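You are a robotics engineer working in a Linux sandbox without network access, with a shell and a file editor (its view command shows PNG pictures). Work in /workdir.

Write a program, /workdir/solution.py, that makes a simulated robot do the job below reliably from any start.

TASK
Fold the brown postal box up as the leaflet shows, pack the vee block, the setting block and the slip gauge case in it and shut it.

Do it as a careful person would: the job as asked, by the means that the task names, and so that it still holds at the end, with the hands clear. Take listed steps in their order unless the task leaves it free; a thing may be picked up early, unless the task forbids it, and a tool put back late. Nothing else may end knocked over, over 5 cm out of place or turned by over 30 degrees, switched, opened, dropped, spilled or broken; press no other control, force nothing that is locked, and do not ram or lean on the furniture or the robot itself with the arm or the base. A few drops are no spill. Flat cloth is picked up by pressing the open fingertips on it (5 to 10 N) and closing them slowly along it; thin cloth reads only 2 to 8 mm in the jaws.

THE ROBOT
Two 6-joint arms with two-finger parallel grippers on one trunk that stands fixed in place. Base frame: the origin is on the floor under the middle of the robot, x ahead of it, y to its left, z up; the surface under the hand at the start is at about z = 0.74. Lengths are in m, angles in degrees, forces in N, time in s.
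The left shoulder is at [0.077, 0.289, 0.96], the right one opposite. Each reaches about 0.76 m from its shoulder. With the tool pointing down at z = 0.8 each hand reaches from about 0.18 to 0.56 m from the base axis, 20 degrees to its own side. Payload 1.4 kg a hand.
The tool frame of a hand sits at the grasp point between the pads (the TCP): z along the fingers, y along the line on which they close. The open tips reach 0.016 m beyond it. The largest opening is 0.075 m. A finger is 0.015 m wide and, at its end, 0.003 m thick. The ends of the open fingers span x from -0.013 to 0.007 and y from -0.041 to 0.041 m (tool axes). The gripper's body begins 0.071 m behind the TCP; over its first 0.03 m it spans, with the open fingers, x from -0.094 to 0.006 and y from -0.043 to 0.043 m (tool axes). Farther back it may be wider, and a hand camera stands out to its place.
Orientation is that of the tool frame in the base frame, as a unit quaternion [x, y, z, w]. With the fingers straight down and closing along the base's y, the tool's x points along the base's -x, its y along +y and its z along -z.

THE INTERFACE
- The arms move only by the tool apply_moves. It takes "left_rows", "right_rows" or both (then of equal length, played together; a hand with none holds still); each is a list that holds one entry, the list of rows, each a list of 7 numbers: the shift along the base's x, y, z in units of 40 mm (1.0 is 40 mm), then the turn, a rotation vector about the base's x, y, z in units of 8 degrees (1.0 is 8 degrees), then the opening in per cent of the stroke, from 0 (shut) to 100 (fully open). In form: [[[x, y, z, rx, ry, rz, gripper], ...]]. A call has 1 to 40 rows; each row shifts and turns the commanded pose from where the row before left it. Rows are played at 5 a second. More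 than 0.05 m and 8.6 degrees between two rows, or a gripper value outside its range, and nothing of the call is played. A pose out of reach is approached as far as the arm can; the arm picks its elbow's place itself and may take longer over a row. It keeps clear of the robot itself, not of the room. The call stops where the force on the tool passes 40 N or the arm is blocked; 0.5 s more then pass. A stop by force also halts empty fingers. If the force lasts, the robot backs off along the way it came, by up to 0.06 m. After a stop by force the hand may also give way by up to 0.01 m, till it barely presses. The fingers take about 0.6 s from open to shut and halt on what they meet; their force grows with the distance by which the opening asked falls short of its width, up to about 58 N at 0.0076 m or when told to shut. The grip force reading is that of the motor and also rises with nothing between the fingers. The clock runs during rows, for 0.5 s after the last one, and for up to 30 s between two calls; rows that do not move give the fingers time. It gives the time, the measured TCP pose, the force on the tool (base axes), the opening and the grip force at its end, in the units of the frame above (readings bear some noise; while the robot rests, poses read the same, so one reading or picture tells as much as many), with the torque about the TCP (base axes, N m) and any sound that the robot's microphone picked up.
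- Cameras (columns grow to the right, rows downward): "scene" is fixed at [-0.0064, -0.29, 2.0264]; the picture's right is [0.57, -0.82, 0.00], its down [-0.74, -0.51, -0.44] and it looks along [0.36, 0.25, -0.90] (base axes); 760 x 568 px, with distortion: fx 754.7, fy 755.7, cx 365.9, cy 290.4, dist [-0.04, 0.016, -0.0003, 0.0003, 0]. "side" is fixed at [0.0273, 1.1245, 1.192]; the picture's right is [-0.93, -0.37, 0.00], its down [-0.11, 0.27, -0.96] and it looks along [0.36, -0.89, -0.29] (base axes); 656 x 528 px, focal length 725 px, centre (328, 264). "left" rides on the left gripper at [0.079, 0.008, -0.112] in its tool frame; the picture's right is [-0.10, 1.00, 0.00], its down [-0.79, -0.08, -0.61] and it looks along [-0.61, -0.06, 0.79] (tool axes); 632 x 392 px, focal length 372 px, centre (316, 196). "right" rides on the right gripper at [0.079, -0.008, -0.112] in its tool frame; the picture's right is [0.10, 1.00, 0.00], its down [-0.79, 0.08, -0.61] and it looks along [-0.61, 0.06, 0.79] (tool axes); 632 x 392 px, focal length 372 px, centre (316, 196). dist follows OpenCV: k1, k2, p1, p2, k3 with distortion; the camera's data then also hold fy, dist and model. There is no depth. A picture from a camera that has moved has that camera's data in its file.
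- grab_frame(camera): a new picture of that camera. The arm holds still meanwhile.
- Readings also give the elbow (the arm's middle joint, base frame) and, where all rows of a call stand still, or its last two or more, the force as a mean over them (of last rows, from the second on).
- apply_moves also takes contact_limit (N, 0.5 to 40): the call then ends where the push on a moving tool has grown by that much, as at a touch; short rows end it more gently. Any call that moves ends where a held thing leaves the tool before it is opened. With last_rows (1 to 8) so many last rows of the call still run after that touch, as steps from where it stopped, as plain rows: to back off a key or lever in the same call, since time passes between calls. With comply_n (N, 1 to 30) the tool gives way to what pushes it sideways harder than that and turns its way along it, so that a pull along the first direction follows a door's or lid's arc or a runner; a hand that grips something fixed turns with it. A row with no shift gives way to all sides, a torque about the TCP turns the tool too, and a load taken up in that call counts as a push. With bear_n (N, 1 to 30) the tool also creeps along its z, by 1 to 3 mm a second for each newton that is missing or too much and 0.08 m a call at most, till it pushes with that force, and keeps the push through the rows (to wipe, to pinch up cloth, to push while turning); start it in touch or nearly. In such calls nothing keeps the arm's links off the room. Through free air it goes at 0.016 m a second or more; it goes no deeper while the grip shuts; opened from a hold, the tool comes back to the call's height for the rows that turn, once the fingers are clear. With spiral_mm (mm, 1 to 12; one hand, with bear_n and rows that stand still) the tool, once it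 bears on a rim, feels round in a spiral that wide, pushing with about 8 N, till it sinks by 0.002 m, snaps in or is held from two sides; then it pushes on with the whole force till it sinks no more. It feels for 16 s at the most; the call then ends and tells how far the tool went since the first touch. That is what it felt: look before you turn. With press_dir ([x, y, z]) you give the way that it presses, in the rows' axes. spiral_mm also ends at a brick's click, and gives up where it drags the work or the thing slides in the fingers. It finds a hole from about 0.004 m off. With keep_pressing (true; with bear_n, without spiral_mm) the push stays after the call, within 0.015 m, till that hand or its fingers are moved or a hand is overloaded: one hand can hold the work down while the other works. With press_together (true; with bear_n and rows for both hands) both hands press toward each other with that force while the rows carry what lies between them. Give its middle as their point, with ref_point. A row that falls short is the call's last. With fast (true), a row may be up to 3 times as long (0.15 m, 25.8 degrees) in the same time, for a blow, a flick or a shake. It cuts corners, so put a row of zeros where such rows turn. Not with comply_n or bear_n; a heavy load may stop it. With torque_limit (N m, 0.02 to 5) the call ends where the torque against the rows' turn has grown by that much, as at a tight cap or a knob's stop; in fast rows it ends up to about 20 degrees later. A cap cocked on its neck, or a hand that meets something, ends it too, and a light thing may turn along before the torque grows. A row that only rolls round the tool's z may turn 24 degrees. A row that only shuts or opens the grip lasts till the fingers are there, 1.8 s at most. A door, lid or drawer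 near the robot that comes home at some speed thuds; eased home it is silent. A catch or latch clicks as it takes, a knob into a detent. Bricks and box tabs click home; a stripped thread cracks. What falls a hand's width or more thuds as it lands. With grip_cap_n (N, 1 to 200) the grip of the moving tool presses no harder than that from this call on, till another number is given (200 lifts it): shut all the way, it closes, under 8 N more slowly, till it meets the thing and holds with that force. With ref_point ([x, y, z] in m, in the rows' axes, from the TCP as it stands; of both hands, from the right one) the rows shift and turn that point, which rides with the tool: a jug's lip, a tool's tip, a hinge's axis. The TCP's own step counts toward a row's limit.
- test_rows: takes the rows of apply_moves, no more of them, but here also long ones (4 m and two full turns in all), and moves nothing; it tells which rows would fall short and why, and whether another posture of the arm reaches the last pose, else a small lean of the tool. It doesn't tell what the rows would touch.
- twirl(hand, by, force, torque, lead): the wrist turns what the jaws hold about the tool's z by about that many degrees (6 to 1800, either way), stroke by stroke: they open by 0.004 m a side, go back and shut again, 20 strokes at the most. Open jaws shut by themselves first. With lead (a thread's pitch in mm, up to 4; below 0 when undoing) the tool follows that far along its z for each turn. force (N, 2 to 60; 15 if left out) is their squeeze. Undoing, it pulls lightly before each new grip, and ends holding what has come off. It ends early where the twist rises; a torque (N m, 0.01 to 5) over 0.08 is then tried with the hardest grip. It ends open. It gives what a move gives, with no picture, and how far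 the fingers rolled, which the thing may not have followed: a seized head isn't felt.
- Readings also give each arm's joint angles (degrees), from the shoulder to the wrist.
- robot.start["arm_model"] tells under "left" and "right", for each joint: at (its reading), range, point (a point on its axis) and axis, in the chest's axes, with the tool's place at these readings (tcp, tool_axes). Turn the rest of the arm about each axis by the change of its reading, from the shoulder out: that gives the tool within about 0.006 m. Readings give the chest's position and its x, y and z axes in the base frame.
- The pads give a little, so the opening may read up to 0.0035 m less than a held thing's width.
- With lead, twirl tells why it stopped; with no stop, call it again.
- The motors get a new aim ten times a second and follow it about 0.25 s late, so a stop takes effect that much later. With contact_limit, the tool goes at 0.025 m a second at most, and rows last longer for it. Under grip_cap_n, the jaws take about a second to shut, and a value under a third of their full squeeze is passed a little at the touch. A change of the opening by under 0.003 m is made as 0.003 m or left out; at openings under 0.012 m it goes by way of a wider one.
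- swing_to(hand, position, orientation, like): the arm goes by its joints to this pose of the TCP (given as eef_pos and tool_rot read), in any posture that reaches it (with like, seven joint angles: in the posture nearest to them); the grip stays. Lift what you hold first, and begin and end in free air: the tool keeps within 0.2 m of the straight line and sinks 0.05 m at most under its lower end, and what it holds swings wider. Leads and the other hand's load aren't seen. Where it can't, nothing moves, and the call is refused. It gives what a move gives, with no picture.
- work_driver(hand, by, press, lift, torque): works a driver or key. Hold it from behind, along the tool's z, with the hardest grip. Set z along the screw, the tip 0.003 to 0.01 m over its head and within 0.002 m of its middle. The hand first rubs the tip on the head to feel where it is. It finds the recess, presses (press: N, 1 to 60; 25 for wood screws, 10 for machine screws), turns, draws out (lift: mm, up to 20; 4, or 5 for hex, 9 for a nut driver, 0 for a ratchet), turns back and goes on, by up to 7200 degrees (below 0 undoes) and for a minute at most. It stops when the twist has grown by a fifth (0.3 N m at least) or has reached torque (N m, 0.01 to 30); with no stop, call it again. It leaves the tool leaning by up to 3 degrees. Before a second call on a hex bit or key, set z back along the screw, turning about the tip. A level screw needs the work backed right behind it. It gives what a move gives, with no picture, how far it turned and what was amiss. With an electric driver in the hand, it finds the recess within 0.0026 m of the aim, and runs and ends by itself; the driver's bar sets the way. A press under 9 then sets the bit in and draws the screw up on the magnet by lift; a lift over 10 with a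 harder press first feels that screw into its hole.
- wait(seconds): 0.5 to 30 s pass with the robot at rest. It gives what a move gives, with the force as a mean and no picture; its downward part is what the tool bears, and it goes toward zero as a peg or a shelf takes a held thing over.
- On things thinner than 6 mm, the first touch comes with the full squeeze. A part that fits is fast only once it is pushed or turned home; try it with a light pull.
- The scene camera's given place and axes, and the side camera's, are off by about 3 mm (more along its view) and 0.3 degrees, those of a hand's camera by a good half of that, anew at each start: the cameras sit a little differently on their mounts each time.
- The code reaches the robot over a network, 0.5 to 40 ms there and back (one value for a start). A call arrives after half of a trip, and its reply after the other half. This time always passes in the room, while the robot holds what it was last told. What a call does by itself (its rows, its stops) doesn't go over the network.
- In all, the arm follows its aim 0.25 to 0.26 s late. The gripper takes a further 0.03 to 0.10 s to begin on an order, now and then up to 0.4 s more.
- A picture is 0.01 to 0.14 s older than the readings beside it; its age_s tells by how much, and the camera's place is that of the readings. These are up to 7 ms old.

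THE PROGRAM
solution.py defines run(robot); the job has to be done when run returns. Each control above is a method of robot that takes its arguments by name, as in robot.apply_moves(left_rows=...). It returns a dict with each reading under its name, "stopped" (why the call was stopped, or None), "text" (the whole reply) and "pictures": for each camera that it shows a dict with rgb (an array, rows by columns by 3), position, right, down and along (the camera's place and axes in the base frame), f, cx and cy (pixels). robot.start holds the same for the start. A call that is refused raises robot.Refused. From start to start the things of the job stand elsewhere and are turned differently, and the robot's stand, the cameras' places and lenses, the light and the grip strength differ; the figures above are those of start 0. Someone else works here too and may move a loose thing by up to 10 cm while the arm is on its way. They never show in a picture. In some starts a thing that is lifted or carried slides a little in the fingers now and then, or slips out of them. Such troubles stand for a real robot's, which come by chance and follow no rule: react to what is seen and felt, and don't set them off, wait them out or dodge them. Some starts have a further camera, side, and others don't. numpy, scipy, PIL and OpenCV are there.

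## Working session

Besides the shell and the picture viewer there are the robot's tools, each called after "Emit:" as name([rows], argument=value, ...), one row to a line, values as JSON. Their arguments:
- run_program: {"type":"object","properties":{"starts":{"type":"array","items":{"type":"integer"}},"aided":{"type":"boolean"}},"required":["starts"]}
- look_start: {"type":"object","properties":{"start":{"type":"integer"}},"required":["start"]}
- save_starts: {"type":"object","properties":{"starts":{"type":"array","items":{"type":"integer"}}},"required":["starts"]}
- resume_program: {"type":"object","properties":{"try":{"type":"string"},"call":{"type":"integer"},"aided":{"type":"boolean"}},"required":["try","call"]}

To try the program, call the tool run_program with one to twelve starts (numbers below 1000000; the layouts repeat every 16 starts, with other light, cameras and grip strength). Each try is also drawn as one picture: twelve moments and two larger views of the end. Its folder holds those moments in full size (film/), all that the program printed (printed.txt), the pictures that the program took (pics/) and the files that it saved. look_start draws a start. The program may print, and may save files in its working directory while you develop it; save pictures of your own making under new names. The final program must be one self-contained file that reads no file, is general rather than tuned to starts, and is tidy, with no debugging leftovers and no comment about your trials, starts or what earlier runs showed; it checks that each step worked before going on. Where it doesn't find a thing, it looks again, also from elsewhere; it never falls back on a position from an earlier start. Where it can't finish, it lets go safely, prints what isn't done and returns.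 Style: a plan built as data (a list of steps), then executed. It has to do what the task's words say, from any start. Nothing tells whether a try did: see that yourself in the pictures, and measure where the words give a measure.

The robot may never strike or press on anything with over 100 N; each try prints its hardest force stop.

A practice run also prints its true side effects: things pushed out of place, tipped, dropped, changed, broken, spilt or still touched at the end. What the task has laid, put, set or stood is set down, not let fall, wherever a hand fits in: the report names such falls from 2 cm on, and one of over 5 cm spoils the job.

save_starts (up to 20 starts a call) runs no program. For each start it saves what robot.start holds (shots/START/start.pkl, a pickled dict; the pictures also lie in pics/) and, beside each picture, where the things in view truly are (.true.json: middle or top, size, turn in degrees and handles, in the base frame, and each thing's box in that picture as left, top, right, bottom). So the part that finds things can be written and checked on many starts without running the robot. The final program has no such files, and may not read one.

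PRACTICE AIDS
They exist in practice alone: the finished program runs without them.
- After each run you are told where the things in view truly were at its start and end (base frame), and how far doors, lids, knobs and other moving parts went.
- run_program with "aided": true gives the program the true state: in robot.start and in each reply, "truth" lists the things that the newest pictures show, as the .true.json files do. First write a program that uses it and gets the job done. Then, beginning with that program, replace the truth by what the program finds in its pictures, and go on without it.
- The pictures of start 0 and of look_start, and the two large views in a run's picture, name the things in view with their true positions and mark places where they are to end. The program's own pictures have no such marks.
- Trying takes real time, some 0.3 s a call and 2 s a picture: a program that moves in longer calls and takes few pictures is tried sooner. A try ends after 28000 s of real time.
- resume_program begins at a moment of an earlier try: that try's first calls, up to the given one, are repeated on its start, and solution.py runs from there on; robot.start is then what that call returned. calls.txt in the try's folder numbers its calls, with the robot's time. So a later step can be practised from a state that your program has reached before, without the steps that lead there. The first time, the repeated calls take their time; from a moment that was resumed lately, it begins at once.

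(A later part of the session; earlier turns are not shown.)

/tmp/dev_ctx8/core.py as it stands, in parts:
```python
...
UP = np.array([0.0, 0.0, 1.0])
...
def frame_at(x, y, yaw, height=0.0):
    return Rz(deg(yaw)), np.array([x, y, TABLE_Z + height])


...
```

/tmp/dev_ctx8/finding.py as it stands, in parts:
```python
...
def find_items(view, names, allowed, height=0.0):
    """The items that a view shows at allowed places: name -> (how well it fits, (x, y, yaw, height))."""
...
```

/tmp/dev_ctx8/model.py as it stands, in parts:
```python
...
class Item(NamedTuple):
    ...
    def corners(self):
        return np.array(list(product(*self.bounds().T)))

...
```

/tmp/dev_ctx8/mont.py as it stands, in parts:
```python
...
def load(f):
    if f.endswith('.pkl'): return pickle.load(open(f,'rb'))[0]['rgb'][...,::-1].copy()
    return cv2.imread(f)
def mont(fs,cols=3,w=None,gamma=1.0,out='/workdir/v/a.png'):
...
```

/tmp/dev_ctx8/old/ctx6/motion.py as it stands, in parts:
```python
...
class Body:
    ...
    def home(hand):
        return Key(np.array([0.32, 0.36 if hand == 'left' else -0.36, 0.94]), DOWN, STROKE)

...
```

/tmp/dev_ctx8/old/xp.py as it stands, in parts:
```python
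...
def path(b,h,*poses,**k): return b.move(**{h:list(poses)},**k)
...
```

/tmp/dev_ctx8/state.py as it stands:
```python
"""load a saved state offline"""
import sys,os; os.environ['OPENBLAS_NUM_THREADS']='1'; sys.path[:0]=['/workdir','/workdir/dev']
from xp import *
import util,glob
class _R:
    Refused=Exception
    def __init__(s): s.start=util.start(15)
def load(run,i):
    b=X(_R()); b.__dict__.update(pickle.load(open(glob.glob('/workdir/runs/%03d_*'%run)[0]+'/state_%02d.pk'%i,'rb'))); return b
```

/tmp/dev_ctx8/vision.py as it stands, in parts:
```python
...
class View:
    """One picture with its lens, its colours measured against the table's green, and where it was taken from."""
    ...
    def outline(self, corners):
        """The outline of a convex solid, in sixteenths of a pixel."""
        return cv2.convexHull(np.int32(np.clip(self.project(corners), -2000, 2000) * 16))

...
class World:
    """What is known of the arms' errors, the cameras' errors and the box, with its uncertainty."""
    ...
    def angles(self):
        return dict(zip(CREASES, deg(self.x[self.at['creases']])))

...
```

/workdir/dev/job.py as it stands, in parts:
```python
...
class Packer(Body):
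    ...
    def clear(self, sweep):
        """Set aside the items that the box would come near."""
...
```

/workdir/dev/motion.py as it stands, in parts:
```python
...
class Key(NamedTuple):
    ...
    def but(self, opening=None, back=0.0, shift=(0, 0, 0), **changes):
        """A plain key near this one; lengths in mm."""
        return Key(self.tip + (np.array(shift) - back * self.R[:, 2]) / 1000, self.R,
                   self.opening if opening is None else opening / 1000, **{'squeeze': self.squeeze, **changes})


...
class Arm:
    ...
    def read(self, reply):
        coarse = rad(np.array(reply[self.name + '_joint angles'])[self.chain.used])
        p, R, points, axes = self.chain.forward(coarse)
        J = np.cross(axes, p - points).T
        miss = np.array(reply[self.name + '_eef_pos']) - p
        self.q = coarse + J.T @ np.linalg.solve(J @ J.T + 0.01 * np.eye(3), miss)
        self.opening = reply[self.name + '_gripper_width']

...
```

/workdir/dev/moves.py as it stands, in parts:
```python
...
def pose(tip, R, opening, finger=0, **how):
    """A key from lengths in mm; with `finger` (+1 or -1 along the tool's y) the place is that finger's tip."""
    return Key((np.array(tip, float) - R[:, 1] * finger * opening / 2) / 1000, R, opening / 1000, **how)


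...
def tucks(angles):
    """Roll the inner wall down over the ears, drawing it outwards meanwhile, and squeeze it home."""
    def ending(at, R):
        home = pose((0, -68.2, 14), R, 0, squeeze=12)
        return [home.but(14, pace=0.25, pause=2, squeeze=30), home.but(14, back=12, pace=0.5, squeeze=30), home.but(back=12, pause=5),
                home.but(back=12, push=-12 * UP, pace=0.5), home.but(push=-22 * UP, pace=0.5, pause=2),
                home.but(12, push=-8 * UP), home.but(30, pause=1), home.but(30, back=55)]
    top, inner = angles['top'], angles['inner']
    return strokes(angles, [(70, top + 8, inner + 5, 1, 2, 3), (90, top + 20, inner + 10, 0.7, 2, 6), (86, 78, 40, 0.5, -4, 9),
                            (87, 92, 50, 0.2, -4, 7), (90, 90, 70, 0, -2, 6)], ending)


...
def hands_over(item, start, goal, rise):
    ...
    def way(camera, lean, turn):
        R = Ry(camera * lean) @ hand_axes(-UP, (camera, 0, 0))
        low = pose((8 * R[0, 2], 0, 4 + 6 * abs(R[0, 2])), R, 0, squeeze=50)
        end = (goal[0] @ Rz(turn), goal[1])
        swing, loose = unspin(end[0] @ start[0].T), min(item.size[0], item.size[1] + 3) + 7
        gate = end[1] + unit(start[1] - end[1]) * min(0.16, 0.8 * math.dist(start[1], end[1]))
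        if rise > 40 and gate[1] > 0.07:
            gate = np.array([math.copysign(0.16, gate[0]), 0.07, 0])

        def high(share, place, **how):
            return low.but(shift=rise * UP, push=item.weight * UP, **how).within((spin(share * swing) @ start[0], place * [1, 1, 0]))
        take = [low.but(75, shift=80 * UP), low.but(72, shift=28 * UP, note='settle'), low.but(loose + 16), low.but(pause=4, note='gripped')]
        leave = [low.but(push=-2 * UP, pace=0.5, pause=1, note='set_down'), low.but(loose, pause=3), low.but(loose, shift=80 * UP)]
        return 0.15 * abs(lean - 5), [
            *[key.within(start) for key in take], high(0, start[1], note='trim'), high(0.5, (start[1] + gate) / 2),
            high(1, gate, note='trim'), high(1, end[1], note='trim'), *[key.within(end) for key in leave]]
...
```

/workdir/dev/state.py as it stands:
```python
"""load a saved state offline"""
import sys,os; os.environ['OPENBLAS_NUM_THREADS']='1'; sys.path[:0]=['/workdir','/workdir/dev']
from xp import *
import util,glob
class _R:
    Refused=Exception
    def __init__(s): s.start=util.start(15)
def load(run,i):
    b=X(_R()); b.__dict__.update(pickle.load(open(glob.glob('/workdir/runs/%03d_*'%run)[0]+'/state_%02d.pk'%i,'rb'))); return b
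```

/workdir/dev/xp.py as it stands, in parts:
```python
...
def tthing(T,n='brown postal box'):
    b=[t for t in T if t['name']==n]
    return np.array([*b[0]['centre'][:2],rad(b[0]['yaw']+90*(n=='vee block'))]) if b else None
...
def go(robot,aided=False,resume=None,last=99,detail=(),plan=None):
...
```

Emit:
resume_program(try="076_start15", call=242, aided=true)

```text
start 15: the program ran to its end; ended at 584 s after 53 calls; force stops 0; side effects: none; picture: runs/083_start15/film.png
truly, at the start (base frame, m): brown postal box middle [0.428, 0.008, 0.741], turned -45.0 degrees; vee block middle [0.608, -0.138, 0.752], turned -61.0 degrees; brown postal box inside top [0.429, 0.009, 0.743], turned -45.0 degrees; setting block middle [0.703, -0.279, 0.75], turned 60.0 degrees; slip gauge case middle [0.664, -0.053, 0.751], turned 60.0 degrees; brown postal box left side middle [0.357, 0.08, 0.741], turned to 0.0 degrees (shut 90.0, open 0.0); brown postal box left front ear middle [0.292, 0.015, 0.741], turned to 0.0 degrees (shut 90.0, open 0.0); brown postal box inner wall middle [0.332, -0.087, 0.741], turned to -0.0 degrees (shut 90.0, open 0.0); brown postal box right front ear middle [0.434, -0.128, 0.741], turned to 0.0 degrees (shut 90.0, open 0.0); brown postal box left back ear middle [0.422, 0.143, 0.741], turned to 0.0 degrees (shut 90.0, open 0.0); brown postal box wall top middle [0.348, -0.071, 0.741], turned to -0.0 degrees (shut 90.0, open 0.0); brown postal box front wall middle [0.364, -0.056, 0.741], turned to -0.0 degrees (shut 90.0, open 0.0); brown postal box back wall middle [0.493, 0.072, 0.741], turned to -0.0 degrees (shut 90.0, open 0.0); brown postal box right side middle [0.499, -0.063, 0.741], turned to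 0.0 degrees (shut 90.0, open 0.0); brown postal box left lid wing middle [0.491, 0.199, 0.741], turned to 0.0 degrees (shut 90.0, open 0.0); brown postal box lid middle [0.554, 0.132, 0.741], turned to -0.0 degrees (shut 90.0, open 0.0)
truly, at the end (base frame, m): brown postal box middle [0.407, 0.105, 0.742], turned 22.0 degrees; vee block middle [0.608, -0.138, 0.752], turned -61.0 degrees; brown postal box inside top [0.406, 0.106, 0.743], turned 22.0 degrees; setting block middle [0.703, -0.279, 0.75], turned 60.0 degrees; slip gauge case middle [0.664, -0.053, 0.751], turned 60.0 degrees; brown postal box lid flap middle [0.311, 0.344, 0.742], turned to 0.0 degrees (shut 90.0, open 0.0); brown postal box lid middle [0.341, 0.268, 0.742], turned to -0.0 degrees (shut 90.0, open 0.0); brown postal box right lid wing middle [0.425, 0.305, 0.742], turned to 0.0 degrees (shut 90.0, open 0.0); brown postal box left lid wing middle [0.255, 0.237, 0.742], turned to 0.1 degrees (shut 90.0, open 0.0); brown postal box back wall middle [0.373, 0.189, 0.742], turned to 0.0 degrees (shut 90.0, open 0.0); brown postal box right back ear middle [0.436, 0.193, 0.76], turned to 82.8 degrees (shut 90.0, open 0.0); brown postal box left back ear middle [0.325, 0.148, 0.76], turned to 84.8 degrees (shut 90.0, open 0.0); brown postal box right side middle [0.482, 0.135, 0.761], turned to 90.3 degrees (shut 90.0, open 0.0); brown postal box left side middle [0.331, 0.075, 0.761], turned to 90.3 degrees (shut 90.0, open 0.0); brown postal box left front ear middle [0.379, 0.019, 0.76], turned to 87.1 degrees (shut 90.0, open 0.0); brown postal box wall top middle [0.441, 0.018, 0.775], turned to 52.2 degrees (shut 90.0, open 0.0)
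truly, parts that move: brown postal box left side turns from 90 (shut) to 0 (open) degrees: 0 at the start, 0 to 90.3 on the way, 90.3 at the end; brown postal box left front ear turns from 90 (shut) to 0 (open) degrees: 0 at the start, 0 to 121 on the way, 87.1 at the end; brown postal box inner wall turns from 90 (shut) to 0 (open) degrees: -0 at the start, -0 to 100.5 on the way, 58.3 at the end; brown postal box right front ear turns from 90 (shut) to 0 (open) degrees: 0 at the start, 0 to 113.8 on the way, 87.3 at the end; brown postal box left back ear turns from 90 (shut) to 0 (open) degrees: 0 at the start, 0 to 84.9 on the way, 84.8 at the end; brown postal box wall top turns from 90 (shut) to 0 (open) degrees: -0 at the start, -0 to 97.8 on the way, 52.2 at the end; brown postal box front wall turns from 90 (shut) to 0 (open) degrees: -0 at the start, -0 to 93.5 on the way, 53.2 at the end; brown postal box back wall turns from 90 (shut) to 0 (open) degrees: -0 at the start, -0 to -0 on the way, 0 at the end
left: ['roll the inner wall over']
```

```bash
cd /workdir && cat $(ls -d runs/* | tail -1)/log.txt | cut -c1-200 | grep -v ' l d'
```

```text
15 bend its top over  t=495.9 call=242 real=0
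  Fold.do.ways right room 14 merit 108 (joints 33) #5 (406,106,22)
   (-8,-169,71) r d(-1,0,-2) F(0,0,1) g50 box(0,-1,-0) 
   (0,-158,33) r d(-1,-1,-3) F(0,0,1) g50 box(0,-1,-0) 
   (0,-115,63) r d(-2,7,-3) F(0,0,1) g50 box(0,-1,-0) fe-=88 fr=79 tp=3 in=2
   (0,-83,63) r d(-3,2,-4) F(0,4,-0) g50 box(0,-1,-0) s-=85 fe-=121 fe+=104 fr=92 tp=16 in=11
   (0,-73,56) r d(-4,2,-5) F(0,4,-2) g50 box(0,-1,-0) s-=82 fe+=114 tp=39
   (0,-67,47) r d(-4,-1,-7) F(0,1,-4) g50 box(0,-1,-0) fe-=114 tp=63
   (0,-65,34) r d(-3,-4,4) F(1,-1,-11) g50 box(0,-1,-0) tp=65 in=14
   (0,-66,26) r d(-3,-5,8) F(1,-1,-17) g50 box(0,-1,-0) fe+=112 tp=61 in=29
   (0,-66,26) r d(-3,-5,7) F(1,-1,-17) g50 box(0,-1,-0) s+=83
   (0,-71,44) r d(0,-1,2) F(1,1,-3) g50 box(0,-1,-0) s-=83 fe-=96 fe+=96 tp=53 in=19
   (0,-116,66) r d(-1,-2,-1) F(0,0,-0) g50 box(0,-1,-0) fe-=82 fe+=87 fr=54 tp=34 in=13
   (-8,-127,104) r d(-1,0,-2) F(0,0,1) g50 box(0,-1,-0) 
    => i83 box(0,0,0) s-=83 fr=53 tp=34 in=13 peak 22
16 roll the inner wall over  t=538.0 call=268 real=49
  Fold.do.ways right room 16 merit 106 (box 28) #5 (406,106,22)
   (-8,-143,98) r d(0,3,-3) F(0,0,1) g50 box(0,0,0) 
   (0,-132,60) r d(-2,0,-4) F(0,0,1) g50 box(0,0,0) 
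   (0,-91,58) r d(-3,6,-8) F(0,1,-0) g50 box(0,0,0) fe-=88 fr=83 tp=42
   (0,-66,47) r d(-4,-6,-6) F(0,2,-5) g50 box(0,0,0) fe-=98 fe+=98 fr=91 tp=63 in=22
   (0,-63,30) r d(-3,-10,5) F(1,-3,-12) g40 box(0,0,0) s-=86 s+=86 tp=72 in=29
   (0,-64,21) r d(-6,-5,-11) F(0,-4,-4) g33 box(0,0,0) s-=90 s+=90 fe-=90 fe+=90 fr=88 tp=98 in=58
   (0,-65,16) r d(-6,1,-8) F(0,-3,-4) g23 box(0,-1,0) in=60
   (0,-68,14) r d(-5,4,-4) F(1,-1,1) g16 box(0,-1,0) tp=74 in=94
   (-2,-68,26) r d(-4,3,-15) F(0,-1,5) g15 box(0,-1,0) in=97
   (-2,-68,26) r d(-4,3,-15) F(-1,-1,5) g15 box(0,-1,0) 
   (-2,-68,26) r d(-6,2,-18) F(-1,-1,-6) g14 box(0,-1,0) 
   (0,-68,14) r d(-9,3,-13) F(-1,0,-18) g14 box(0,-1,0) tp=71 in=100
   (0,-68,14) r d(-6,2,-10) F(0,-1,-5) g14 box(0,-1,0) 
   (0,-68,14) r d(-4,7,-5) F(0,-1,1) g30 box(0,-1,0) fr=85 tp=69 in=77
   (-11,-68,68) r d(-6,1,-5) F(0,0,1) g30 box(-1,-1,0) fe-=87 fe+=87 fr=53 tp=52 in=58
    => i87 box(1,-1,0) s-=90 s+=90 fe-=87 tp=52 in=58 peak 22
LEFT ['roll the inner wall over'] t=584 real=106
```

```bash
cd /workdir && python3 - <<'E'
p='dev/moves.py'; s=open(p).read()
a=s.index("        home = pose((0, -68.2, 14), R"); b=s.index("    top, inner = angles['top'], angles['inner']")
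s=s[:a]+'''        home = pose((0, -68.2, 20), R, 0, squeeze=13)
        return [home.but(14, pace=0.25, pause=2, squeeze=40), home.but(pause=5, squeeze=40), home.but(push=-10 * UP, pace=0.5, pause=2),
                home.but(back=-6, push=-20 * UP, pace=0.5, pause=2), home.but(12, back=-6, push=-12 * UP, pause=2),
                home.but(30, back=-6, pause=1), home.but(30, back=50)]
'''+s[b:]
open(p,'w').write(s)
E
cat > solution.py <<'E'
import sys; sys.path[:0]=['/workdir/dev','/workdir']
from xp import *
def run(robot):
    go(robot, aided=True, resume=('076_start15',15), detail=('roll',))
E
```

```text
(no output)
```

Emit:
resume_program(try="076_start15", call=242, aided=true)

```text
start 15: the program ran to its end; ended at 1005 s after 290 calls; force stops 0; side effects: none; picture: runs/084_start15/film.png
truly, at the start (base frame, m): brown postal box middle [0.428, 0.008, 0.741], turned -45.0 degrees; vee block middle [0.608, -0.138, 0.752], turned -61.0 degrees; brown postal box inside top [0.429, 0.009, 0.743], turned -45.0 degrees; setting block middle [0.703, -0.279, 0.75], turned 60.0 degrees; slip gauge case middle [0.664, -0.053, 0.751], turned 60.0 degrees; brown postal box left side middle [0.357, 0.08, 0.741], turned to 0.0 degrees (shut 90.0, open 0.0); brown postal box left front ear middle [0.292, 0.015, 0.741], turned to 0.0 degrees (shut 90.0, open 0.0); brown postal box inner wall middle [0.332, -0.087, 0.741], turned to -0.0 degrees (shut 90.0, open 0.0); brown postal box right front ear middle [0.434, -0.128, 0.741], turned to 0.0 degrees (shut 90.0, open 0.0); brown postal box left back ear middle [0.422, 0.143, 0.741], turned to 0.0 degrees (shut 90.0, open 0.0); brown postal box wall top middle [0.348, -0.071, 0.741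], turned to -0.0 degrees (shut 90.0, open 0.0); brown postal box front wall middle [0.364, -0.056, 0.741], turned to -0.0 degrees (shut 90.0, open 0.0); brown postal box back wall middle [0.493, 0.072, 0.741], turned to -0.0 degrees (shut 90.0, open 0.0); brown postal box right side middle [0.499, -0.063, 0.741], turned to 0.0 degrees (shut 90.0, open 0.0); brown postal box left lid wing middle [0.491, 0.199, 0.741], turned to 0.0 degrees (shut 90.0, open 0.0); brown postal box lid middle [0.554, 0.132, 0.741], turned to -0.0 degrees (shut 90.0, open 0.0)
truly, at the end (base frame, m): brown postal box middle [0.4, 0.116, 0.741], turned -13.0 degrees; vee block middle [0.431, 0.086, 0.755], turned -103.0 degrees; brown postal box inside top [0.401, 0.118, 0.743], turned -13.0 degrees; setting block middle [0.36, 0.098, 0.753], turned -13.0 degrees; slip gauge case middle [0.517, -0.165, 0.751], turned 59.0 degrees; brown postal box lid flap middle [0.447, 0.324, 0.851], turned to 58.5 degrees (shut 90.0, open 0.0); brown postal box left lid wing middle [0.36, 0.282, 0.813], turned to 94.0 degrees (shut 90.0, open 0.0); brown postal box lid middle [0.435, 0.271, 0.8], turned to 0.2 degrees (shut 90.0, open 0.0); brown postal box left back ear middle [0.357, 0.198, 0.76], turned to 84.4 degrees (shut 90.0, open 0.0); brown postal box right lid wing middle [0.508, 0.249, 0.813], turned to 94.4 degrees (shut 90.0, open 0.0); brown postal box back wall middle [0.42, 0.202, 0.752], turned to 33.7 degrees (shut 90.0, open 0.0); brown postal box left side middle [0.321, 0.134, 0.761], turned to 90.0 degrees (shut 90.0, open 0.0); brown postal box right back ear middle [0.474, 0.172, 0.76], turned to 83.7 degrees (shut 90.0, open 0.0); brown postal box left front ear middle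 [0.329, 0.062, 0.76], turned to 89.5 degrees (shut 90.0, open 0.0); brown postal box wall top middle [0.385, 0.049, 0.779], turned to 90.8 degrees (shut 90.0, open 0.0); brown postal box right side middle [0.48, 0.098, 0.761], turned to 89.6 degrees (shut 90.0, open 0.0)
truly, parts that move: brown postal box left side turns from 90 (shut) to 0 (open) degrees: 0 at the start, 0 to 90 on the way, 90 at the end; brown postal box left front ear turns from 90 (shut) to 0 (open) degrees: 0 at the start, 0 to 108.5 on the way, 89.5 at the end; brown postal box inner wall turns from 90 (shut) to 0 (open) degrees: -0 at the start, -0 to 109.4 on the way, 88.1 at the end; brown postal box right front ear turns from 90 (shut) to 0 (open) degrees: 0 at the start, 0 to 102.5 on the way, 89.5 at the end; brown postal box left back ear turns from 90 (shut) to 0 (open) degrees: 0 at the start, 0 to 88.5 on the way, 84.4 at the end; brown postal box wall top turns from 90 (shut) to 0 (open) degrees: -0 at the start, -0 to 97.9 on the way, 90.8 at the end; brown postal box front wall turns from 90 (shut) to 0 (open) degrees: -0 at the start, -0 to 91.6 on the way, 89.2 at the end; brown postal box back wall turns from 90 (shut) to 0 (open) degrees: -0 at the start, -0.1 to 77.1 on the way, 33.7 at the end
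left: ['pack the slip gauge case']
```

```bash
cd /workdir && cat $(ls -d runs/* | tail -1)/log.txt | cut -c1-200 | grep -v ' l d' | tail -70
```

```text
    => i99 box(1,0,0) bk=40 lid=2 peak 22
20 turn the wing- in  t=646.6 call=315 real=173
  Fold.do.ways left room 11 merit 101 (joints 11) #89 (414,103,23)
    => i103 box(0,4,1) w-=70 peak 20
21 turn the wing+ in  t=678.6 call=329 real=211
  Fold.do.ways left room 15 merit 107 (joints 23) #74 (412,107,24)
    => i107 box(0,0,0) w+=61 peak 19
22 turn the flap in  t=710.0 call=343 real=258
  Fold.do.ways left room 17 merit 111 (joints) #49 (412,107,24)
    => i111 box(2,23,-2) bk=35 fl=58 peak 5
23 crease the wing-  t=730.2 call=353 real=285
  Fold.do.ways left room 17 merit 115 (joints) #5 (404,129,22)
    => i115 box(-1,0,0) w-=94 peak 25
24 crease the wing+  t=756.3 call=364 real=315
  Fold.do.ways left room 8 merit 107 (joints) #24 (403,129,22)
    => i119 box(0,1,0) w+=94 peak 28
25 pack the vee block  t=782.5 call=375 real=344
  move_box.ways left room 30 merit 116 (joints) #14 (403,130,22)
    => i124 box(-1,5,1) peak 6
  Pack.do.ways right vee block room 18 merit 112 (box) #20 (400,115,-13)
pack the vee block: the vee block is gone from its place
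    => i129 box(0,0,0) peak 11
25 pack the vee block  t=806.0 call=392 real=369
  Pack.do.ways right vee block room 18 merit 110 (box) #20 (400,115,-13)
pack the vee block: the vee block is gone from its place
    => i134 box(0,0,0) peak 7
25 pack the vee block  t=814.6 call=400 real=378
  Pack.do.ways right vee block room 14 merit 106 (joints) #18 (400,115,-13)
    => i139 box(0,1,0) peak 15
    lies at (37,-22,0)
26 pack the setting block  t=845.0 call=419 real=413
  set_aside.by_touch right setting block room 19 merit 112 (joints) #209 (400,116,-13)
    sight v143 corr (3,0,-0)
26 pack the setting block  t=867.2 call=428 real=447
  Pack.do.ways right setting block room 15 merit 113 (joints) #14 (400,116,-13)
    sight v145 corr (4,2,-1)
    => i146 box(0,0,0) peak 14
    lies at (-35,-27,0)
27 pack the slip gauge case  t=894.1 call=444 real=492
  set_aside.by_touch right slip gauge case room 25 merit 112 (joints) #231 (400,116,-13)
    sight v150 corr (0,1,-3)
27 pack the slip gauge case  t=914.7 call=453 real=510
  Pack.do.ways right slip gauge case room 7 merit 98 (joints) #26 (400,116,-13)
pack the slip gauge case: the slip gauge case is gone from its place
    => i155 box(0,0,0) peak 11
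27 pack the slip gauge case  t=929.3 call=466 real=523
  Pack.do.ways right slip gauge case room 7 merit 94 (joints) #26 (400,116,-13)
pack the slip gauge case: the slip gauge case is gone from its place
    => i161 box(0,0,0) peak 7
27 pack the slip gauge case  t=941.7 call=477 real=535
  Pack.do.ways right slip gauge case room 7 merit 97 (joints) #26 (400,116,-13)
pack the slip gauge case: the slip gauge case is gone from its place
    => i167 box(0,0,0) peak 7
27 pack the slip gauge case  t=953.7 call=488 real=547
  Pack.do.ways right slip gauge case room 7 merit 98 (joints) #26 (400,116,-13)
pack the slip gauge case: the slip gauge case is gone from its place
    => i173 box(0,0,0) peak 6
27 pack the slip gauge case  t=965.8 call=499 real=559
  Pack.do.ways right slip gauge case room 7 merit 98 (joints) #26 (400,116,-13)
pack the slip gauge case: the slip gauge case is gone from its place
    => i179 box(0,0,0) peak 8
27 pack the slip gauge case  t=979.5 call=510 real=571
  Pack.do.ways right slip gauge case room 7 merit 94 (joints) #26 (400,116,-13)
pack the slip gauge case: the slip gauge case is gone from its place
    => i185 box(0,0,0) peak 7
27 pack the slip gauge case  t=992.3 call=521 real=583
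  Pack.do.ways right slip gauge case room 7 merit 97 (joints) #26 (400,116,-13)
pack the slip gauge case: the slip gauge case is gone from its place
    => i191 box(0,0,0) peak 8
LEFT ['pack the slip gauge case'] t=1005 real=596
```

```bash
cd /workdir && cat runs/084*/log.txt | cut -c1-200 | grep -v ' l d' | head -34; ls runs/084*/v1[5-7]*.pk | head -20 | tr '\n' ' '; cat dev/mont.py; cat util.py | head -30
```

```text
15 bend its top over  t=495.9 call=242 real=0
  Fold.do.ways right room 14 merit 108 (joints 33) #5 (406,106,22)
    => i83 box(0,0,0) s+=84 fr=52 tp=33 in=19 peak 22
16 roll the inner wall over  t=531.5 call=256 real=44
  Fold.do.ways right room 16 merit 106 (joints 28) #5 (406,106,22)
   (-8,-141,99) r d(-1,2,-2) F(0,0,1) g50 box(0,0,-0) 
   (0,-131,61) r d(-5,-1,-6) F(0,0,2) g50 box(0,0,-0) 
   (0,-89,56) r d(-4,7,-7) F(0,0,-0) g50 box(0,0,-0) fe-=88 fr=81 tp=44 in=22
   (0,-65,44) r d(-6,1,-9) F(0,1,-3) g50 box(0,0,-0) fe-=94 fe+=96 fr=91 tp=65 in=34
   (0,-63,30) r d(-6,-14,-17) F(-1,-4,-5) g41 box(0,0,-0) s-=90 s+=90 fe-=90 fe+=90 fr=88 tp=98 in=58
   (0,-64,21) r d(-10,-4,-18) F(0,-4,-2) g32 box(0,0,-0) 
   (0,-65,16) r d(-10,1,-13) F(0,-3,-3) g23 box(0,-3,-0) 
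   (0,-68,20) r d(-9,3,-14) F(1,-1,4) g15 box(0,-3,-0) tp=74 in=95
   (0,-68,20) r d(-9,0,-14) F(1,-1,4) g9 box(0,-3,-0) fr=90 tp=71 in=109
   (0,-68,20) r d(-11,0,-17) F(0,-1,-5) g9 box(0,-3,-0) 
   (1,-68,14) r d(-13,-1,-13) F(-1,0,-17) g9 box(0,-3,-0) tp=75 in=106
   (1,-68,14) r d(-11,-1,-11) F(0,0,-9) g12 box(0,-3,-0) 
   (1,-68,14) r d(-1,0,-2) F(0,0,1) g30 box(0,-3,-0) in=103
   (-10,-68,69) r d(-2,0,-2) F(0,0,1) g30 box(0,-3,-0) 
    => i87 box(0,-2,0) s-=90 s+=90 fe-=90 fr=89 tp=76 in=103 peak 23
17 press its tabs home  t=576.7 call=282 real=104
  Fold.do.ways right room 35 merit 112 (joints) #6 (407,104,22)
  TEXT heard: click, click
    => i91 box(0,0,0) tp=91 in=88 peak 7
18 bend the back up  t=593.0 call=292 real=117
  Fold.do.ways left room 25 merit 114 (joints) #156 (407,104,22)
    => i95 box(5,-3,1) bk=14 peak 7
19 raise the back and the lid  t=610.9 call=300 real=137
  Fold.do.ways left room 18 merit 108 (joints 18) #68 (413,103,23)
    sight v98 corr (-4,-1,0)
    => i99 box(1,0,0) bk=40 lid=2 peak 22
20 turn the wing- in  t=646.6 call=315 real=173
  Fold.do.ways left room 11 merit 101 (joints 11) #89 (414,103,23)
    => i103 box(0,4,1) w-=70 peak 20
runs/084_start15/v150.pk runs/084_start15/v151.pk runs/084_start15/v152.pk runs/084_start15/v153.pk runs/084_start15/v154.pk runs/084_start15/v155.pk runs/084_start15/v156.pk runs/084_start15/v157.pk runs/084_start15/v158.pk runs/084_start15/v159.pk runs/084_start15/v160.pk runs/084_start15/v161.pk runs/084_start15/v162.pk runs/084_start15/v163.pk runs/084_start15/v164.pk runs/084_start15/v165.pk runs/084_start15/v166.pk runs/084_start15/v167.pk runs/084_start15/v168.pk runs/084_start15/v169.pk import sys,cv2,pickle,numpy as np,glob
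def load(f):
    if f.endswith('.pkl'): return pickle.load(open(f,'rb'))[0]['rgb'][...,::-1].copy()
    return cv2.imread(f)
def mont(fs,cols=3,w=None,gamma=1.0,out='/workdir/v/a.png'):
    ims=[]
    for f in fs:
        im=load(f) if isinstance(f,str) else f
        if gamma!=1: im=(255*(im/255.)**gamma).astype(np.uint8)
        ww=w or im.shape[1]; im=cv2.resize(im,(ww,int(im.shape[0]*ww/im.shape[1])),interpolation=cv2.INTER_AREA if ww<im.shape[1] else cv2.INTER_CUBIC)
        if isinstance(f,str): cv2.putText(im,f.split('/')[-1][:-4],(4,14),0,.5,(0,255,255),1)
        ims.append(im)
    h=max(i.shape[0] for i in ims);ww=max(i.shape[1] for i in ims)
    rows=-(-len(ims)//cols); o=np.zeros((rows*h,cols*ww,3),np.uint8)
    for k,i in enumerate(ims): o[k//cols*h:k//cols*h+i.shape[0],k%cols*ww:k%cols*ww+i.shape[1]]=i
    cv2.imwrite(out,o)
if __name__=='__main__':
    mont(sys.argv[4:],int(sys.argv[1]),int(sys.argv[2]),float(sys.argv[3]))
import json, pickle, numpy as np, cv2
def project(cam,P):
    P=np.asarray(P,float); d=P-np.asarray(cam['position'])
    x=d@np.asarray(cam['right']); y=d@np.asarray(cam['down']); z=d@np.asarray(cam['along'])
    x=x/z; y=y/z
    if 'dist' in cam and cam['dist'] is not None:
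        k1,k2,p1,p2,k3=cam['dist']; r2=x*x+y*y; k=1+k1*r2+k2*r2*r2+k3*r2**3
        x,y=x*k+2*p1*x*y+p2*(r2+2*x*x), y*k+p1*(r2+2*y*y)+2*p2*x*y
    return np.stack([cam['f']*x+cam['cx'],cam.get('fy',cam['f'])*y+cam['cy']],-1)
def truth(s):
    T={}
    for c in ['scene','left','right','side']:
        for t in json.load(open(f'/workdir/shots/{s}/pics/000_{c}.true.json'))['things']:
            T[t['name']]=t
    return T
def start(s): return pickle.load(open(f'/workdir/shots/{s}/start.pkl','rb'))
def rect(cam,c,yaw,ur,vr,res,z):
    a=np.radians(yaw); u=np.arange(ur[0],ur[1],res); v=np.arange(vr[1],vr[0],-res)
    U,V=np.meshgrid(u,v)
    P=np.stack([c[0]+U*np.cos(a)-V*np.sin(a),c[1]+U*np.sin(a)+V*np.cos(a),U*0+z],-1)
    p=project(cam,P).astype(np.float32)
    return cv2.remap(cam['rgb'],p[...,0],p[...,1],cv2.INTER_CUBIC)
```

```bash
cd /workdir
cat >> dev/state.py <<'E'
from mont import mont
def rundir(run): return glob.glob('/workdir/runs/%03d_*'%run)[0]
_CH={}
def chains(run):
    if run not in _CH: _CH[run]=pickle.load(open(sorted(glob.glob(rundir(run)+'/i*.pk'))[0],'rb'))['chains']
    return _CH[run]
def ld(run,n):
    """view, world, record"""
    d=pickle.load(open(rundir(run)+'/v%03d.pk'%n,'rb')); p=dict(d['pic']); p['rgb']=cv2.imdecode(p['rgb'],1)
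    v=View(d['name'],p,d['q'],d['cast']); v.clear=np.unpackbits(d['clear'])[:v.clear.size].reshape(v.clear.shape).astype(np.float32); v.n=n
    W=World(chains(run)); W.x,W.P=d['x'].copy(),d['P'].copy(); W.aim(v); return v,W,d
def bgr(v,g=.7): return np.ascontiguousarray((255*(v.rgb[...,::-1]/255.)**g).astype(np.uint8))
E
cat > /tmp/t.py <<'E'
import sys; sys.path.insert(0,'/workdir/dev')
from state import *
ims=[]
for n in (128,133,138,145,150,154):
    v,W,d=ld(84,n); im=bgr(v)
    print(n,v.name,d['step'],{k:round(f,2) for k,(f,p) in find_items(v,list(ITEMS),lambda p:True).items()})
    for k,it in ITEMS.items():
        cv2.polylines(im,[v.outline(put(frame_at(*tthing(d['truth'],k)),it.corners()))],True,(255,0,0),1,shift=4)
    im[v.clear==0]//=2
    ims.append(im)
mont(ims,3,520)
E
python3 /tmp/t.py
```

```text
128 right pack the vee block {'slip gauge case': np.float64(0.95)}
133 right pack the vee block {'slip gauge case': np.float64(0.95)}
138 right pack the vee block {'slip gauge case': np.float64(0.95), 'vee block': np.float64(0.67)}
145 right pack the setting block {'slip gauge case': np.float64(0.98), 'setting block': np.float64(0.87)}
150 right pack the slip gauge case {'slip gauge case': np.float64(0.98)}
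154 right pack the slip gauge case {'slip gauge case': np.float64(0.62)}
```

View /workdir/v/a.png

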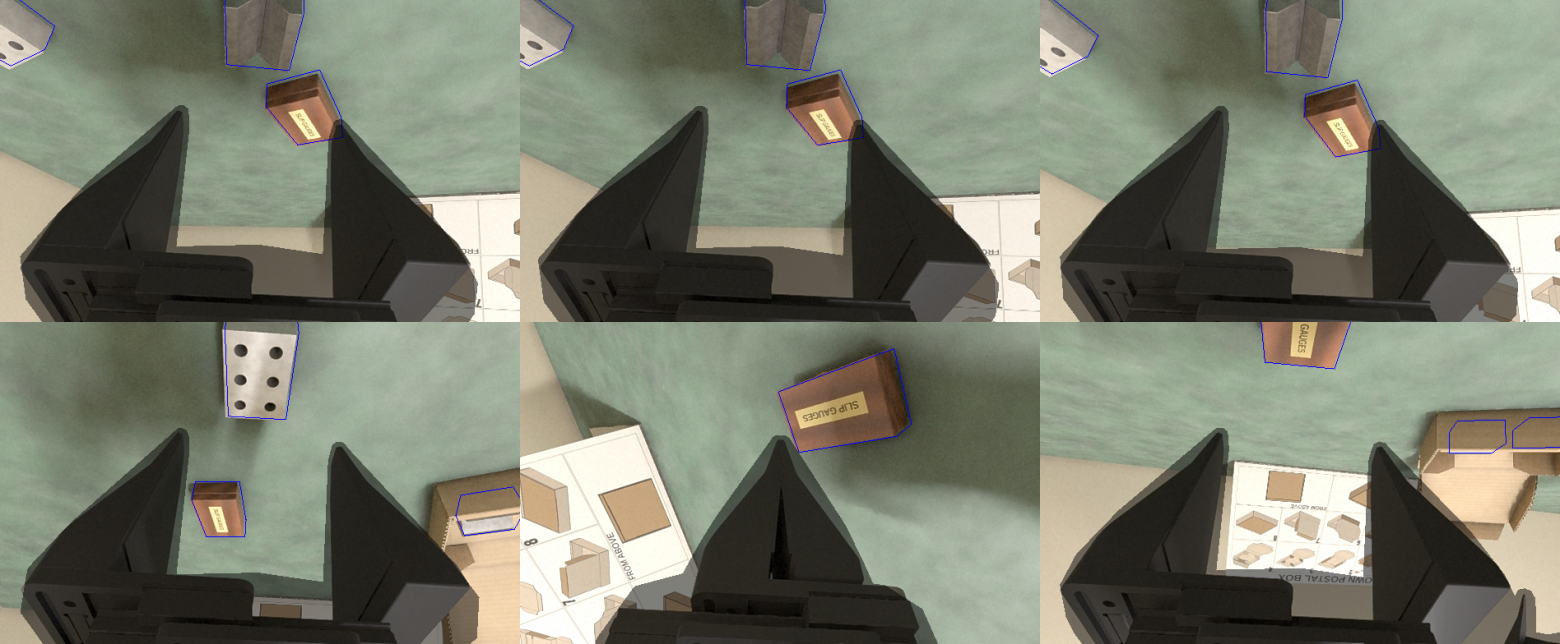

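```bash
cd /workdir && python3 - <<'E'
p='dev/moves.py'; s=open(p).read()
s=s.replace("take = [low.but(75, shift=80 * UP), low.but(72","take = [low.but(75, back=75, shift=15 * R[:, 0] + 10 * UP), low.but(72")
open(p,'w').write(s)
E
grep -n "894.1\|^ *44[345]" runs/084*/calls.txt | cut -c1-100
cat > solution.py <<'E'
import sys; sys.path[:0]=['/workdir/dev','/workdir']
from xp import *
def run(robot):
    go(robot, aided=True, resume=('084_start15',27), detail=('shut',))
E
(python3 dev/mock.py 2 4 6 10 13 5 > /tmp/mock.out 2>&1 &)
```

```text
441:441 894.1 s apply_moves
442:442 894.1 s grab_frame
443:443 894.2 s grab_frame
444:444 894.2 s grab_frame
445:445 894.3 s grab_frame
```

Emit:
resume_program(try="084_start15", call=444, aided=true)

```text
start 15: the program ran to its end; ended at 1121 s after 164 calls; force stops 0; side effects: none; picture: runs/085_start15/film.png
truly, at the start (base frame, m): brown postal box middle [0.428, 0.008, 0.741], turned -45.0 degrees; vee block middle [0.608, -0.138, 0.752], turned -61.0 degrees; brown postal box inside top [0.429, 0.009, 0.743], turned -45.0 degrees; setting block middle [0.703, -0.279, 0.75], turned 60.0 degrees; slip gauge case middle [0.664, -0.053, 0.751], turned 60.0 degrees; brown postal box left side middle [0.357, 0.08, 0.741], turned to 0.0 degrees (shut 90.0, open 0.0); brown postal box left front ear middle [0.292, 0.015, 0.741], turned to 0.0 degrees (shut 90.0, open 0.0); brown postal box inner wall middle [0.332, -0.087, 0.741], turned to -0.0 degrees (shut 90.0, open 0.0); brown postal box right front ear middle [0.434, -0.128, 0.741], turned to 0.0 degrees (shut 90.0, open 0.0); brown postal box left back ear middle [0.422, 0.143, 0.741], turned to 0.0 degrees (shut 90.0, open 0.0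); brown postal box wall top middle [0.348, -0.071, 0.741], turned to -0.0 degrees (shut 90.0, open 0.0); brown postal box front wall middle [0.364, -0.056, 0.741], turned to -0.0 degrees (shut 90.0, open 0.0); brown postal box back wall middle [0.493, 0.072, 0.741], turned to -0.0 degrees (shut 90.0, open 0.0); brown postal box right side middle [0.499, -0.063, 0.741], turned to 0.0 degrees (shut 90.0, open 0.0); brown postal box left lid wing middle [0.491, 0.199, 0.741], turned to 0.0 degrees (shut 90.0, open 0.0); brown postal box lid middle [0.554, 0.132, 0.741], turned to -0.0 degrees (shut 90.0, open 0.0)
truly, at the end (base frame, m): brown postal box middle [0.403, 0.112, 0.741], turned -5.0 degrees; vee block middle [0.437, 0.086, 0.755], turned -96.0 degrees; brown postal box inside top [0.403, 0.113, 0.743], turned -5.0 degrees; setting block middle [0.365, 0.088, 0.753], turned -5.0 degrees; slip gauge case middle [0.409, 0.146, 0.754], turned -5.0 degrees; brown postal box lid flap middle [0.413, 0.215, 0.915], turned to -6.6 degrees (shut 90.0, open 0.0); brown postal box left lid wing middle [0.335, 0.205, 0.837], turned to 92.4 degrees (shut 90.0, open 0.0); brown postal box lid middle [0.413, 0.212, 0.834], turned to 46.3 degrees (shut 90.0, open 0.0); brown postal box left back ear middle [0.35, 0.187, 0.76], turned to 85.5 degrees (shut 90.0, open 0.0); brown postal box right lid wing middle [0.488, 0.191, 0.836], turned to 91.0 degrees (shut 90.0, open 0.0); brown postal box back wall middle [0.411, 0.197, 0.754], turned to 42.6 degrees (shut 90.0, open 0.0); brown postal box right back ear middle [0.469, 0.176, 0.76], turned to 85.4 degrees (shut 90.0, open 0.0); brown postal box left side middle [0.322, 0.119, 0.761], turned to 89.9 degrees (shut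 90.0, open 0.0); brown postal box right side middle [0.484, 0.104, 0.761], turned to 89.8 degrees (shut 90.0, open 0.0); brown postal box left front ear middle [0.339, 0.049, 0.76], turned to 89.5 degrees (shut 90.0, open 0.0); brown postal box wall top middle [0.397, 0.043, 0.779], turned to 90.9 degrees (shut 90.0, open 0.0)
truly, parts that move: brown postal box left side turns from 90 (shut) to 0 (open) degrees: 0 at the start, 0 to 90 on the way, 89.9 at the end; brown postal box left front ear turns from 90 (shut) to 0 (open) degrees: 0 at the start, 0 to 108.5 on the way, 89.5 at the end; brown postal box inner wall turns from 90 (shut) to 0 (open) degrees: -0 at the start, -0 to 109.4 on the way, 88.1 at the end; brown postal box right front ear turns from 90 (shut) to 0 (open) degrees: 0 at the start, 0 to 102.5 on the way, 89.5 at the end; brown postal box left back ear turns from 90 (shut) to 0 (open) degrees: 0 at the start, 0 to 90.1 on the way, 85.5 at the end; brown postal box wall top turns from 90 (shut) to 0 (open) degrees: -0 at the start, -0 to 97.9 on the way, 90.9 at the end; brown postal box front wall turns from 90 (shut) to 0 (open) degrees: -0 at the start, -0 to 91.6 on the way, 89.2 at the end; brown postal box back wall turns from 90 (shut) to 0 (open) degrees: -0 at the start, -0.1 to 90.7 on the way, 42.6 at the end
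left: ['shut the lid']
```

```bash
cd /workdir && cat $(ls -d runs/* | tail -1)/log.txt | cut -c1-200 | head -70; cut -c1-300 /tmp/mock.out
```

```text
27 pack the slip gauge case  t=894.2 call=444 real=0
  set_aside.by_touch right slip gauge case room 25 merit 112 (joints) #231 (400,116,-13)
    sight v150 corr (1,1,-6)
27 pack the slip gauge case  t=917.5 call=456 real=16
  Pack.do.ways right slip gauge case room 7 merit 98 (joints) #26 (400,116,-13)
    => i155 box(0,0,0) peak 12
    lies at (2,34,0)
28 shut the lid  t=954.8 call=479 real=61
  Fold.do.ways left room 18 merit 110 (joints) #7 (400,116,-13)
   (-3,245,111) l d(-1,-1,-4) F(0,1,2) g0 box(0,-1,-0) tp=91 in=88 bk=34 fl=58 w-=94 w+=94
   (5,229,75) l d(-2,-3,-1) F(0,0,1) g0 box(0,-1,-0) 
   (5,207,75) l d(-2,-5,1) F(0,0,-0) g0 box(0,-1,-0) be+=84 bk=38
   (5,179,107) l d(-2,-5,0) F(0,0,0) g0 box(0,-1,-0) bk=50 lid=3
   (5,145,131) l d(-2,-5,-0) F(0,0,0) g0 box(0,-1,-0) be-=87 be+=87 bk=62 lid=4
   (5,106,146) l d(-2,-3,-1) F(0,0,1) g0 box(0,-1,-0) bk=75 lid=6
   (0,104,132) l d(-2,4,-4) F(0,-1,1) g0 box(0,-1,-0) bk=72
   (0,102,83) l d(-3,-2,4) F(1,0,-2) g0 box(0,-1,-0) bk=70 fl=61
   (0,79,91) l d(-2,4,-3) F(0,0,1) g0 box(0,-1,-0) be+=89 bk=81
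   (0,48,93) l d(-1,8,-5) F(0,-2,1) g0 box(2,-22,-0) be-=89 bk=85
   (0,14,86) l d(0,5,0) F(0,-1,-1) g0 box(5,-46,2) bk=91 lid=12
   (0,-7,79) l d(1,6,-1) F(0,-1,-0) g0 box(5,-46,2) lid=36
   (0,-22,69) l d(1,10,-1) F(0,-2,-0) g0 box(5,-46,2) lid=55
   (0,-57,82) l d(-1,7,-5) F(0,-1,0) g72 box(6,-69,3) lid=60
   (0,-59,59) l d(0,-8,1) F(1,2,-2) g72 box(6,-69,3) lid=84 fl=43
   (0,-46,58) l d(3,-8,2) F(0,1,-2) g49 box(6,-69,3) bk=86 lid=88 fl=45
   (0,-41,55) l d(2,-10,0) F(0,3,-4) g37 box(6,-69,3) fl=37
   (0,-41,52) l d(2,-1,1) F(0,1,-3) g34 box(6,-69,3) fl=39
   (0,-47,59) l d(-4,5,-6) F(0,0,-0) g46 box(6,-69,3) lid=80 fl=48
   (0,-47,48) l d(-5,3,-1) F(0,-1,-3) g46 box(6,-69,3) bk=88 lid=86
   (0,-47,64) l d(0,1,1) F(0,0,-1) g46 box(6,-69,3) bk=85 lid=76
   (0,-22,144) l d(2,0,0) F(0,0,0) g46 box(6,-69,3) be-=87 be+=87 bk=62 lid=60
    => i159 box(6,-69,3) be+=87 bk=51 lid=51 fl=50 peak 9
28 shut the lid  t=992.2 call=507 real=185
  move_box.ways right room 5 merit 98 (box) #142 (390,48,-10)
   (82,-67,51) r d(-4,0,-4) F(0,-1,1) g40 box(0,-1,0) bk=51 lid=51 fl=50
   (82,-35,19) r d(1,0,1) F(0,0,-0) g40 box(0,-1,0) 
   (82,-35,19) r d(0,1,-1) F(0,-1,1) g2 box(1,-1,0) 
   (81,-21,19) r d(-1,-1,-0) F(0,0,-0) g2 box(0,11,0) 
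   (80,-7,19) r d(-1,-1,-0) F(0,0,-0) g2 box(-1,27,-1) 
   (79,8,19) r d(-1,-2,-0) F(0,0,-1) g2 box(0,41,-2) 
   (78,22,19) r d(0,-3,0) F(0,0,-1) g2 box(-1,56,-3) 
   (78,22,19) r d(0,-3,0) F(0,0,-1) g2 box(-1,56,-3) 
   (78,22,19) r d(0,0,-2) F(0,-1,1) g30 box(-1,56,-3) 
   (76,-10,51) r d(1,0,-1) F(0,-1,0) g30 box(-1,55,-3) 
    => i164 box(1,-7,1) peak 11
  Fold.do.ways left room 26 merit 111 (joints) #9 (399,103,-13)
   (-33,98,176) l d(-1,-1,-2) F(0,1,1) g26 box(0,-1,1) 
   (-25,77,143) l d(-1,-1,-2) F(0,1,1) g0 box(0,-1,1) 
   (-25,55,143) l d(-1,-4,2) F(0,0,-0) g0 box(0,-1,1) bk=57 lid=55
   (-25,75,144) l d(-2,-4,-1) F(0,1,1) g0 box(0,-1,1) bk=53 lid=52
   (-25,94,142) l d(-2,-4,0) F(0,0,0) g0 box(0,-1,1) 
   (-25,114,138) l d(-3,-5,-1) F(0,0,1) g0 box(0,-1,1) 
   (-30,104,132) l d(-1,2,-4) F(0,0,1) g0 box(0,-1,1) 
   (-30,102,83) l d(-2,-1,-2) F(0,1,1) g0 box(0,-1,1) 
   (-30,79,91) l d(0,-1,0) F(0,0,0) g0 box(0,-1,1) bk=55
   (-30,48,93) l d(0,1,-1) F(0,0,0) g0 box(0,-1,1) bk=68 lid=59
   (-30,14,86) l d(-2,0,-1) F(0,0,0) g0 box(0,-1,1) bk=79 lid=67
   (-30,-7,79) l d(0,-1,0) F(0,0,-0) g0 box(0,-1,1) be-=89 bk=83 lid=72
   (-30,-22,69) l d(-1,0,-1) F(0,0,0) g0 box(0,-1,1) bk=87 lid=77
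   (-30,-57,82) l d(-3,3,-5) F(0,0,0) g72 box(0,-1,1) lid=80
   (-30,-59,59) l d(-2,-1,-3) F(0,0,-0) g72 box(0,-1,1) 
   (-30,-46,58) l d(-1,0,3) F(0,0,-2) g54 box(0,-1,1) lid=79 fl=62
   (-30,-41,55) l d(-1,-5,1) F(0,2,-5) g54 box(0,-1,1) lid=81
   (-30,-41,52) l d(-5,12,6) F(0,-1,-6) g55 box(-4,18,-0) fl=59
   (-30,-47,59) l d(-5,6,-3) F(0,-1,-2) g48 box(-4,18,-0) lid=88 fl=8
   (-30,-47,48) l d(-5,4,-1) F(0,-1,-3) g45 box(-4,18,-0) lid=92 fl=-1
   (-30,-47,64) l d(1,0,2) F(0,0,-1) g45 box(-4,18,-0) lid=84 fl=8
   (-30,-22,144) l d(3,0,1) F(0,0,-0) g45 box(-4,18,-0) lid=64
    => i168 box(-3,19,-1) bk=48 fl=10 peak 9
28 shut the lid  t=1047.9 call=552 real=332
left: ['pack the slip gauge case']
left: ['pack the slip gauge case']
left: []
left: ['pack the vee block']
left: ['pack the slip gauge case']
left: []
2 moves 5 aside 0 10 tight [] | [] LEFT ['pack the vee block'] t=798 real=42
4 moves 3 aside 7 1 tight [] | [] LEFT ['pack the slip gauge case'] t=809 real=34
6 moves 2 aside 1 87 tight [' -0 merit -0 (joints) #24', ' -0 merit -0 (joints) #24', ' -0 merit -0 (joints) #24'] | ['lift the back ear-: the items stay in the way', 'haul the side- up: the items stay in the way'] LEFT ['pack the slip gauge case'] t=428 real=58
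10 moves 5 aside 10 1 tight [] | [] LEFT ['pack the slip gauge case'] t=881 real=37
13 moves 4 aside 1 0 tight [] | [] LEFT [] t=753 real=37
5 moves 6 aside 11 1 tight [] | ['turn the back ear+ in: the items stay in the way'] LEFT [] t=937 real=41
```

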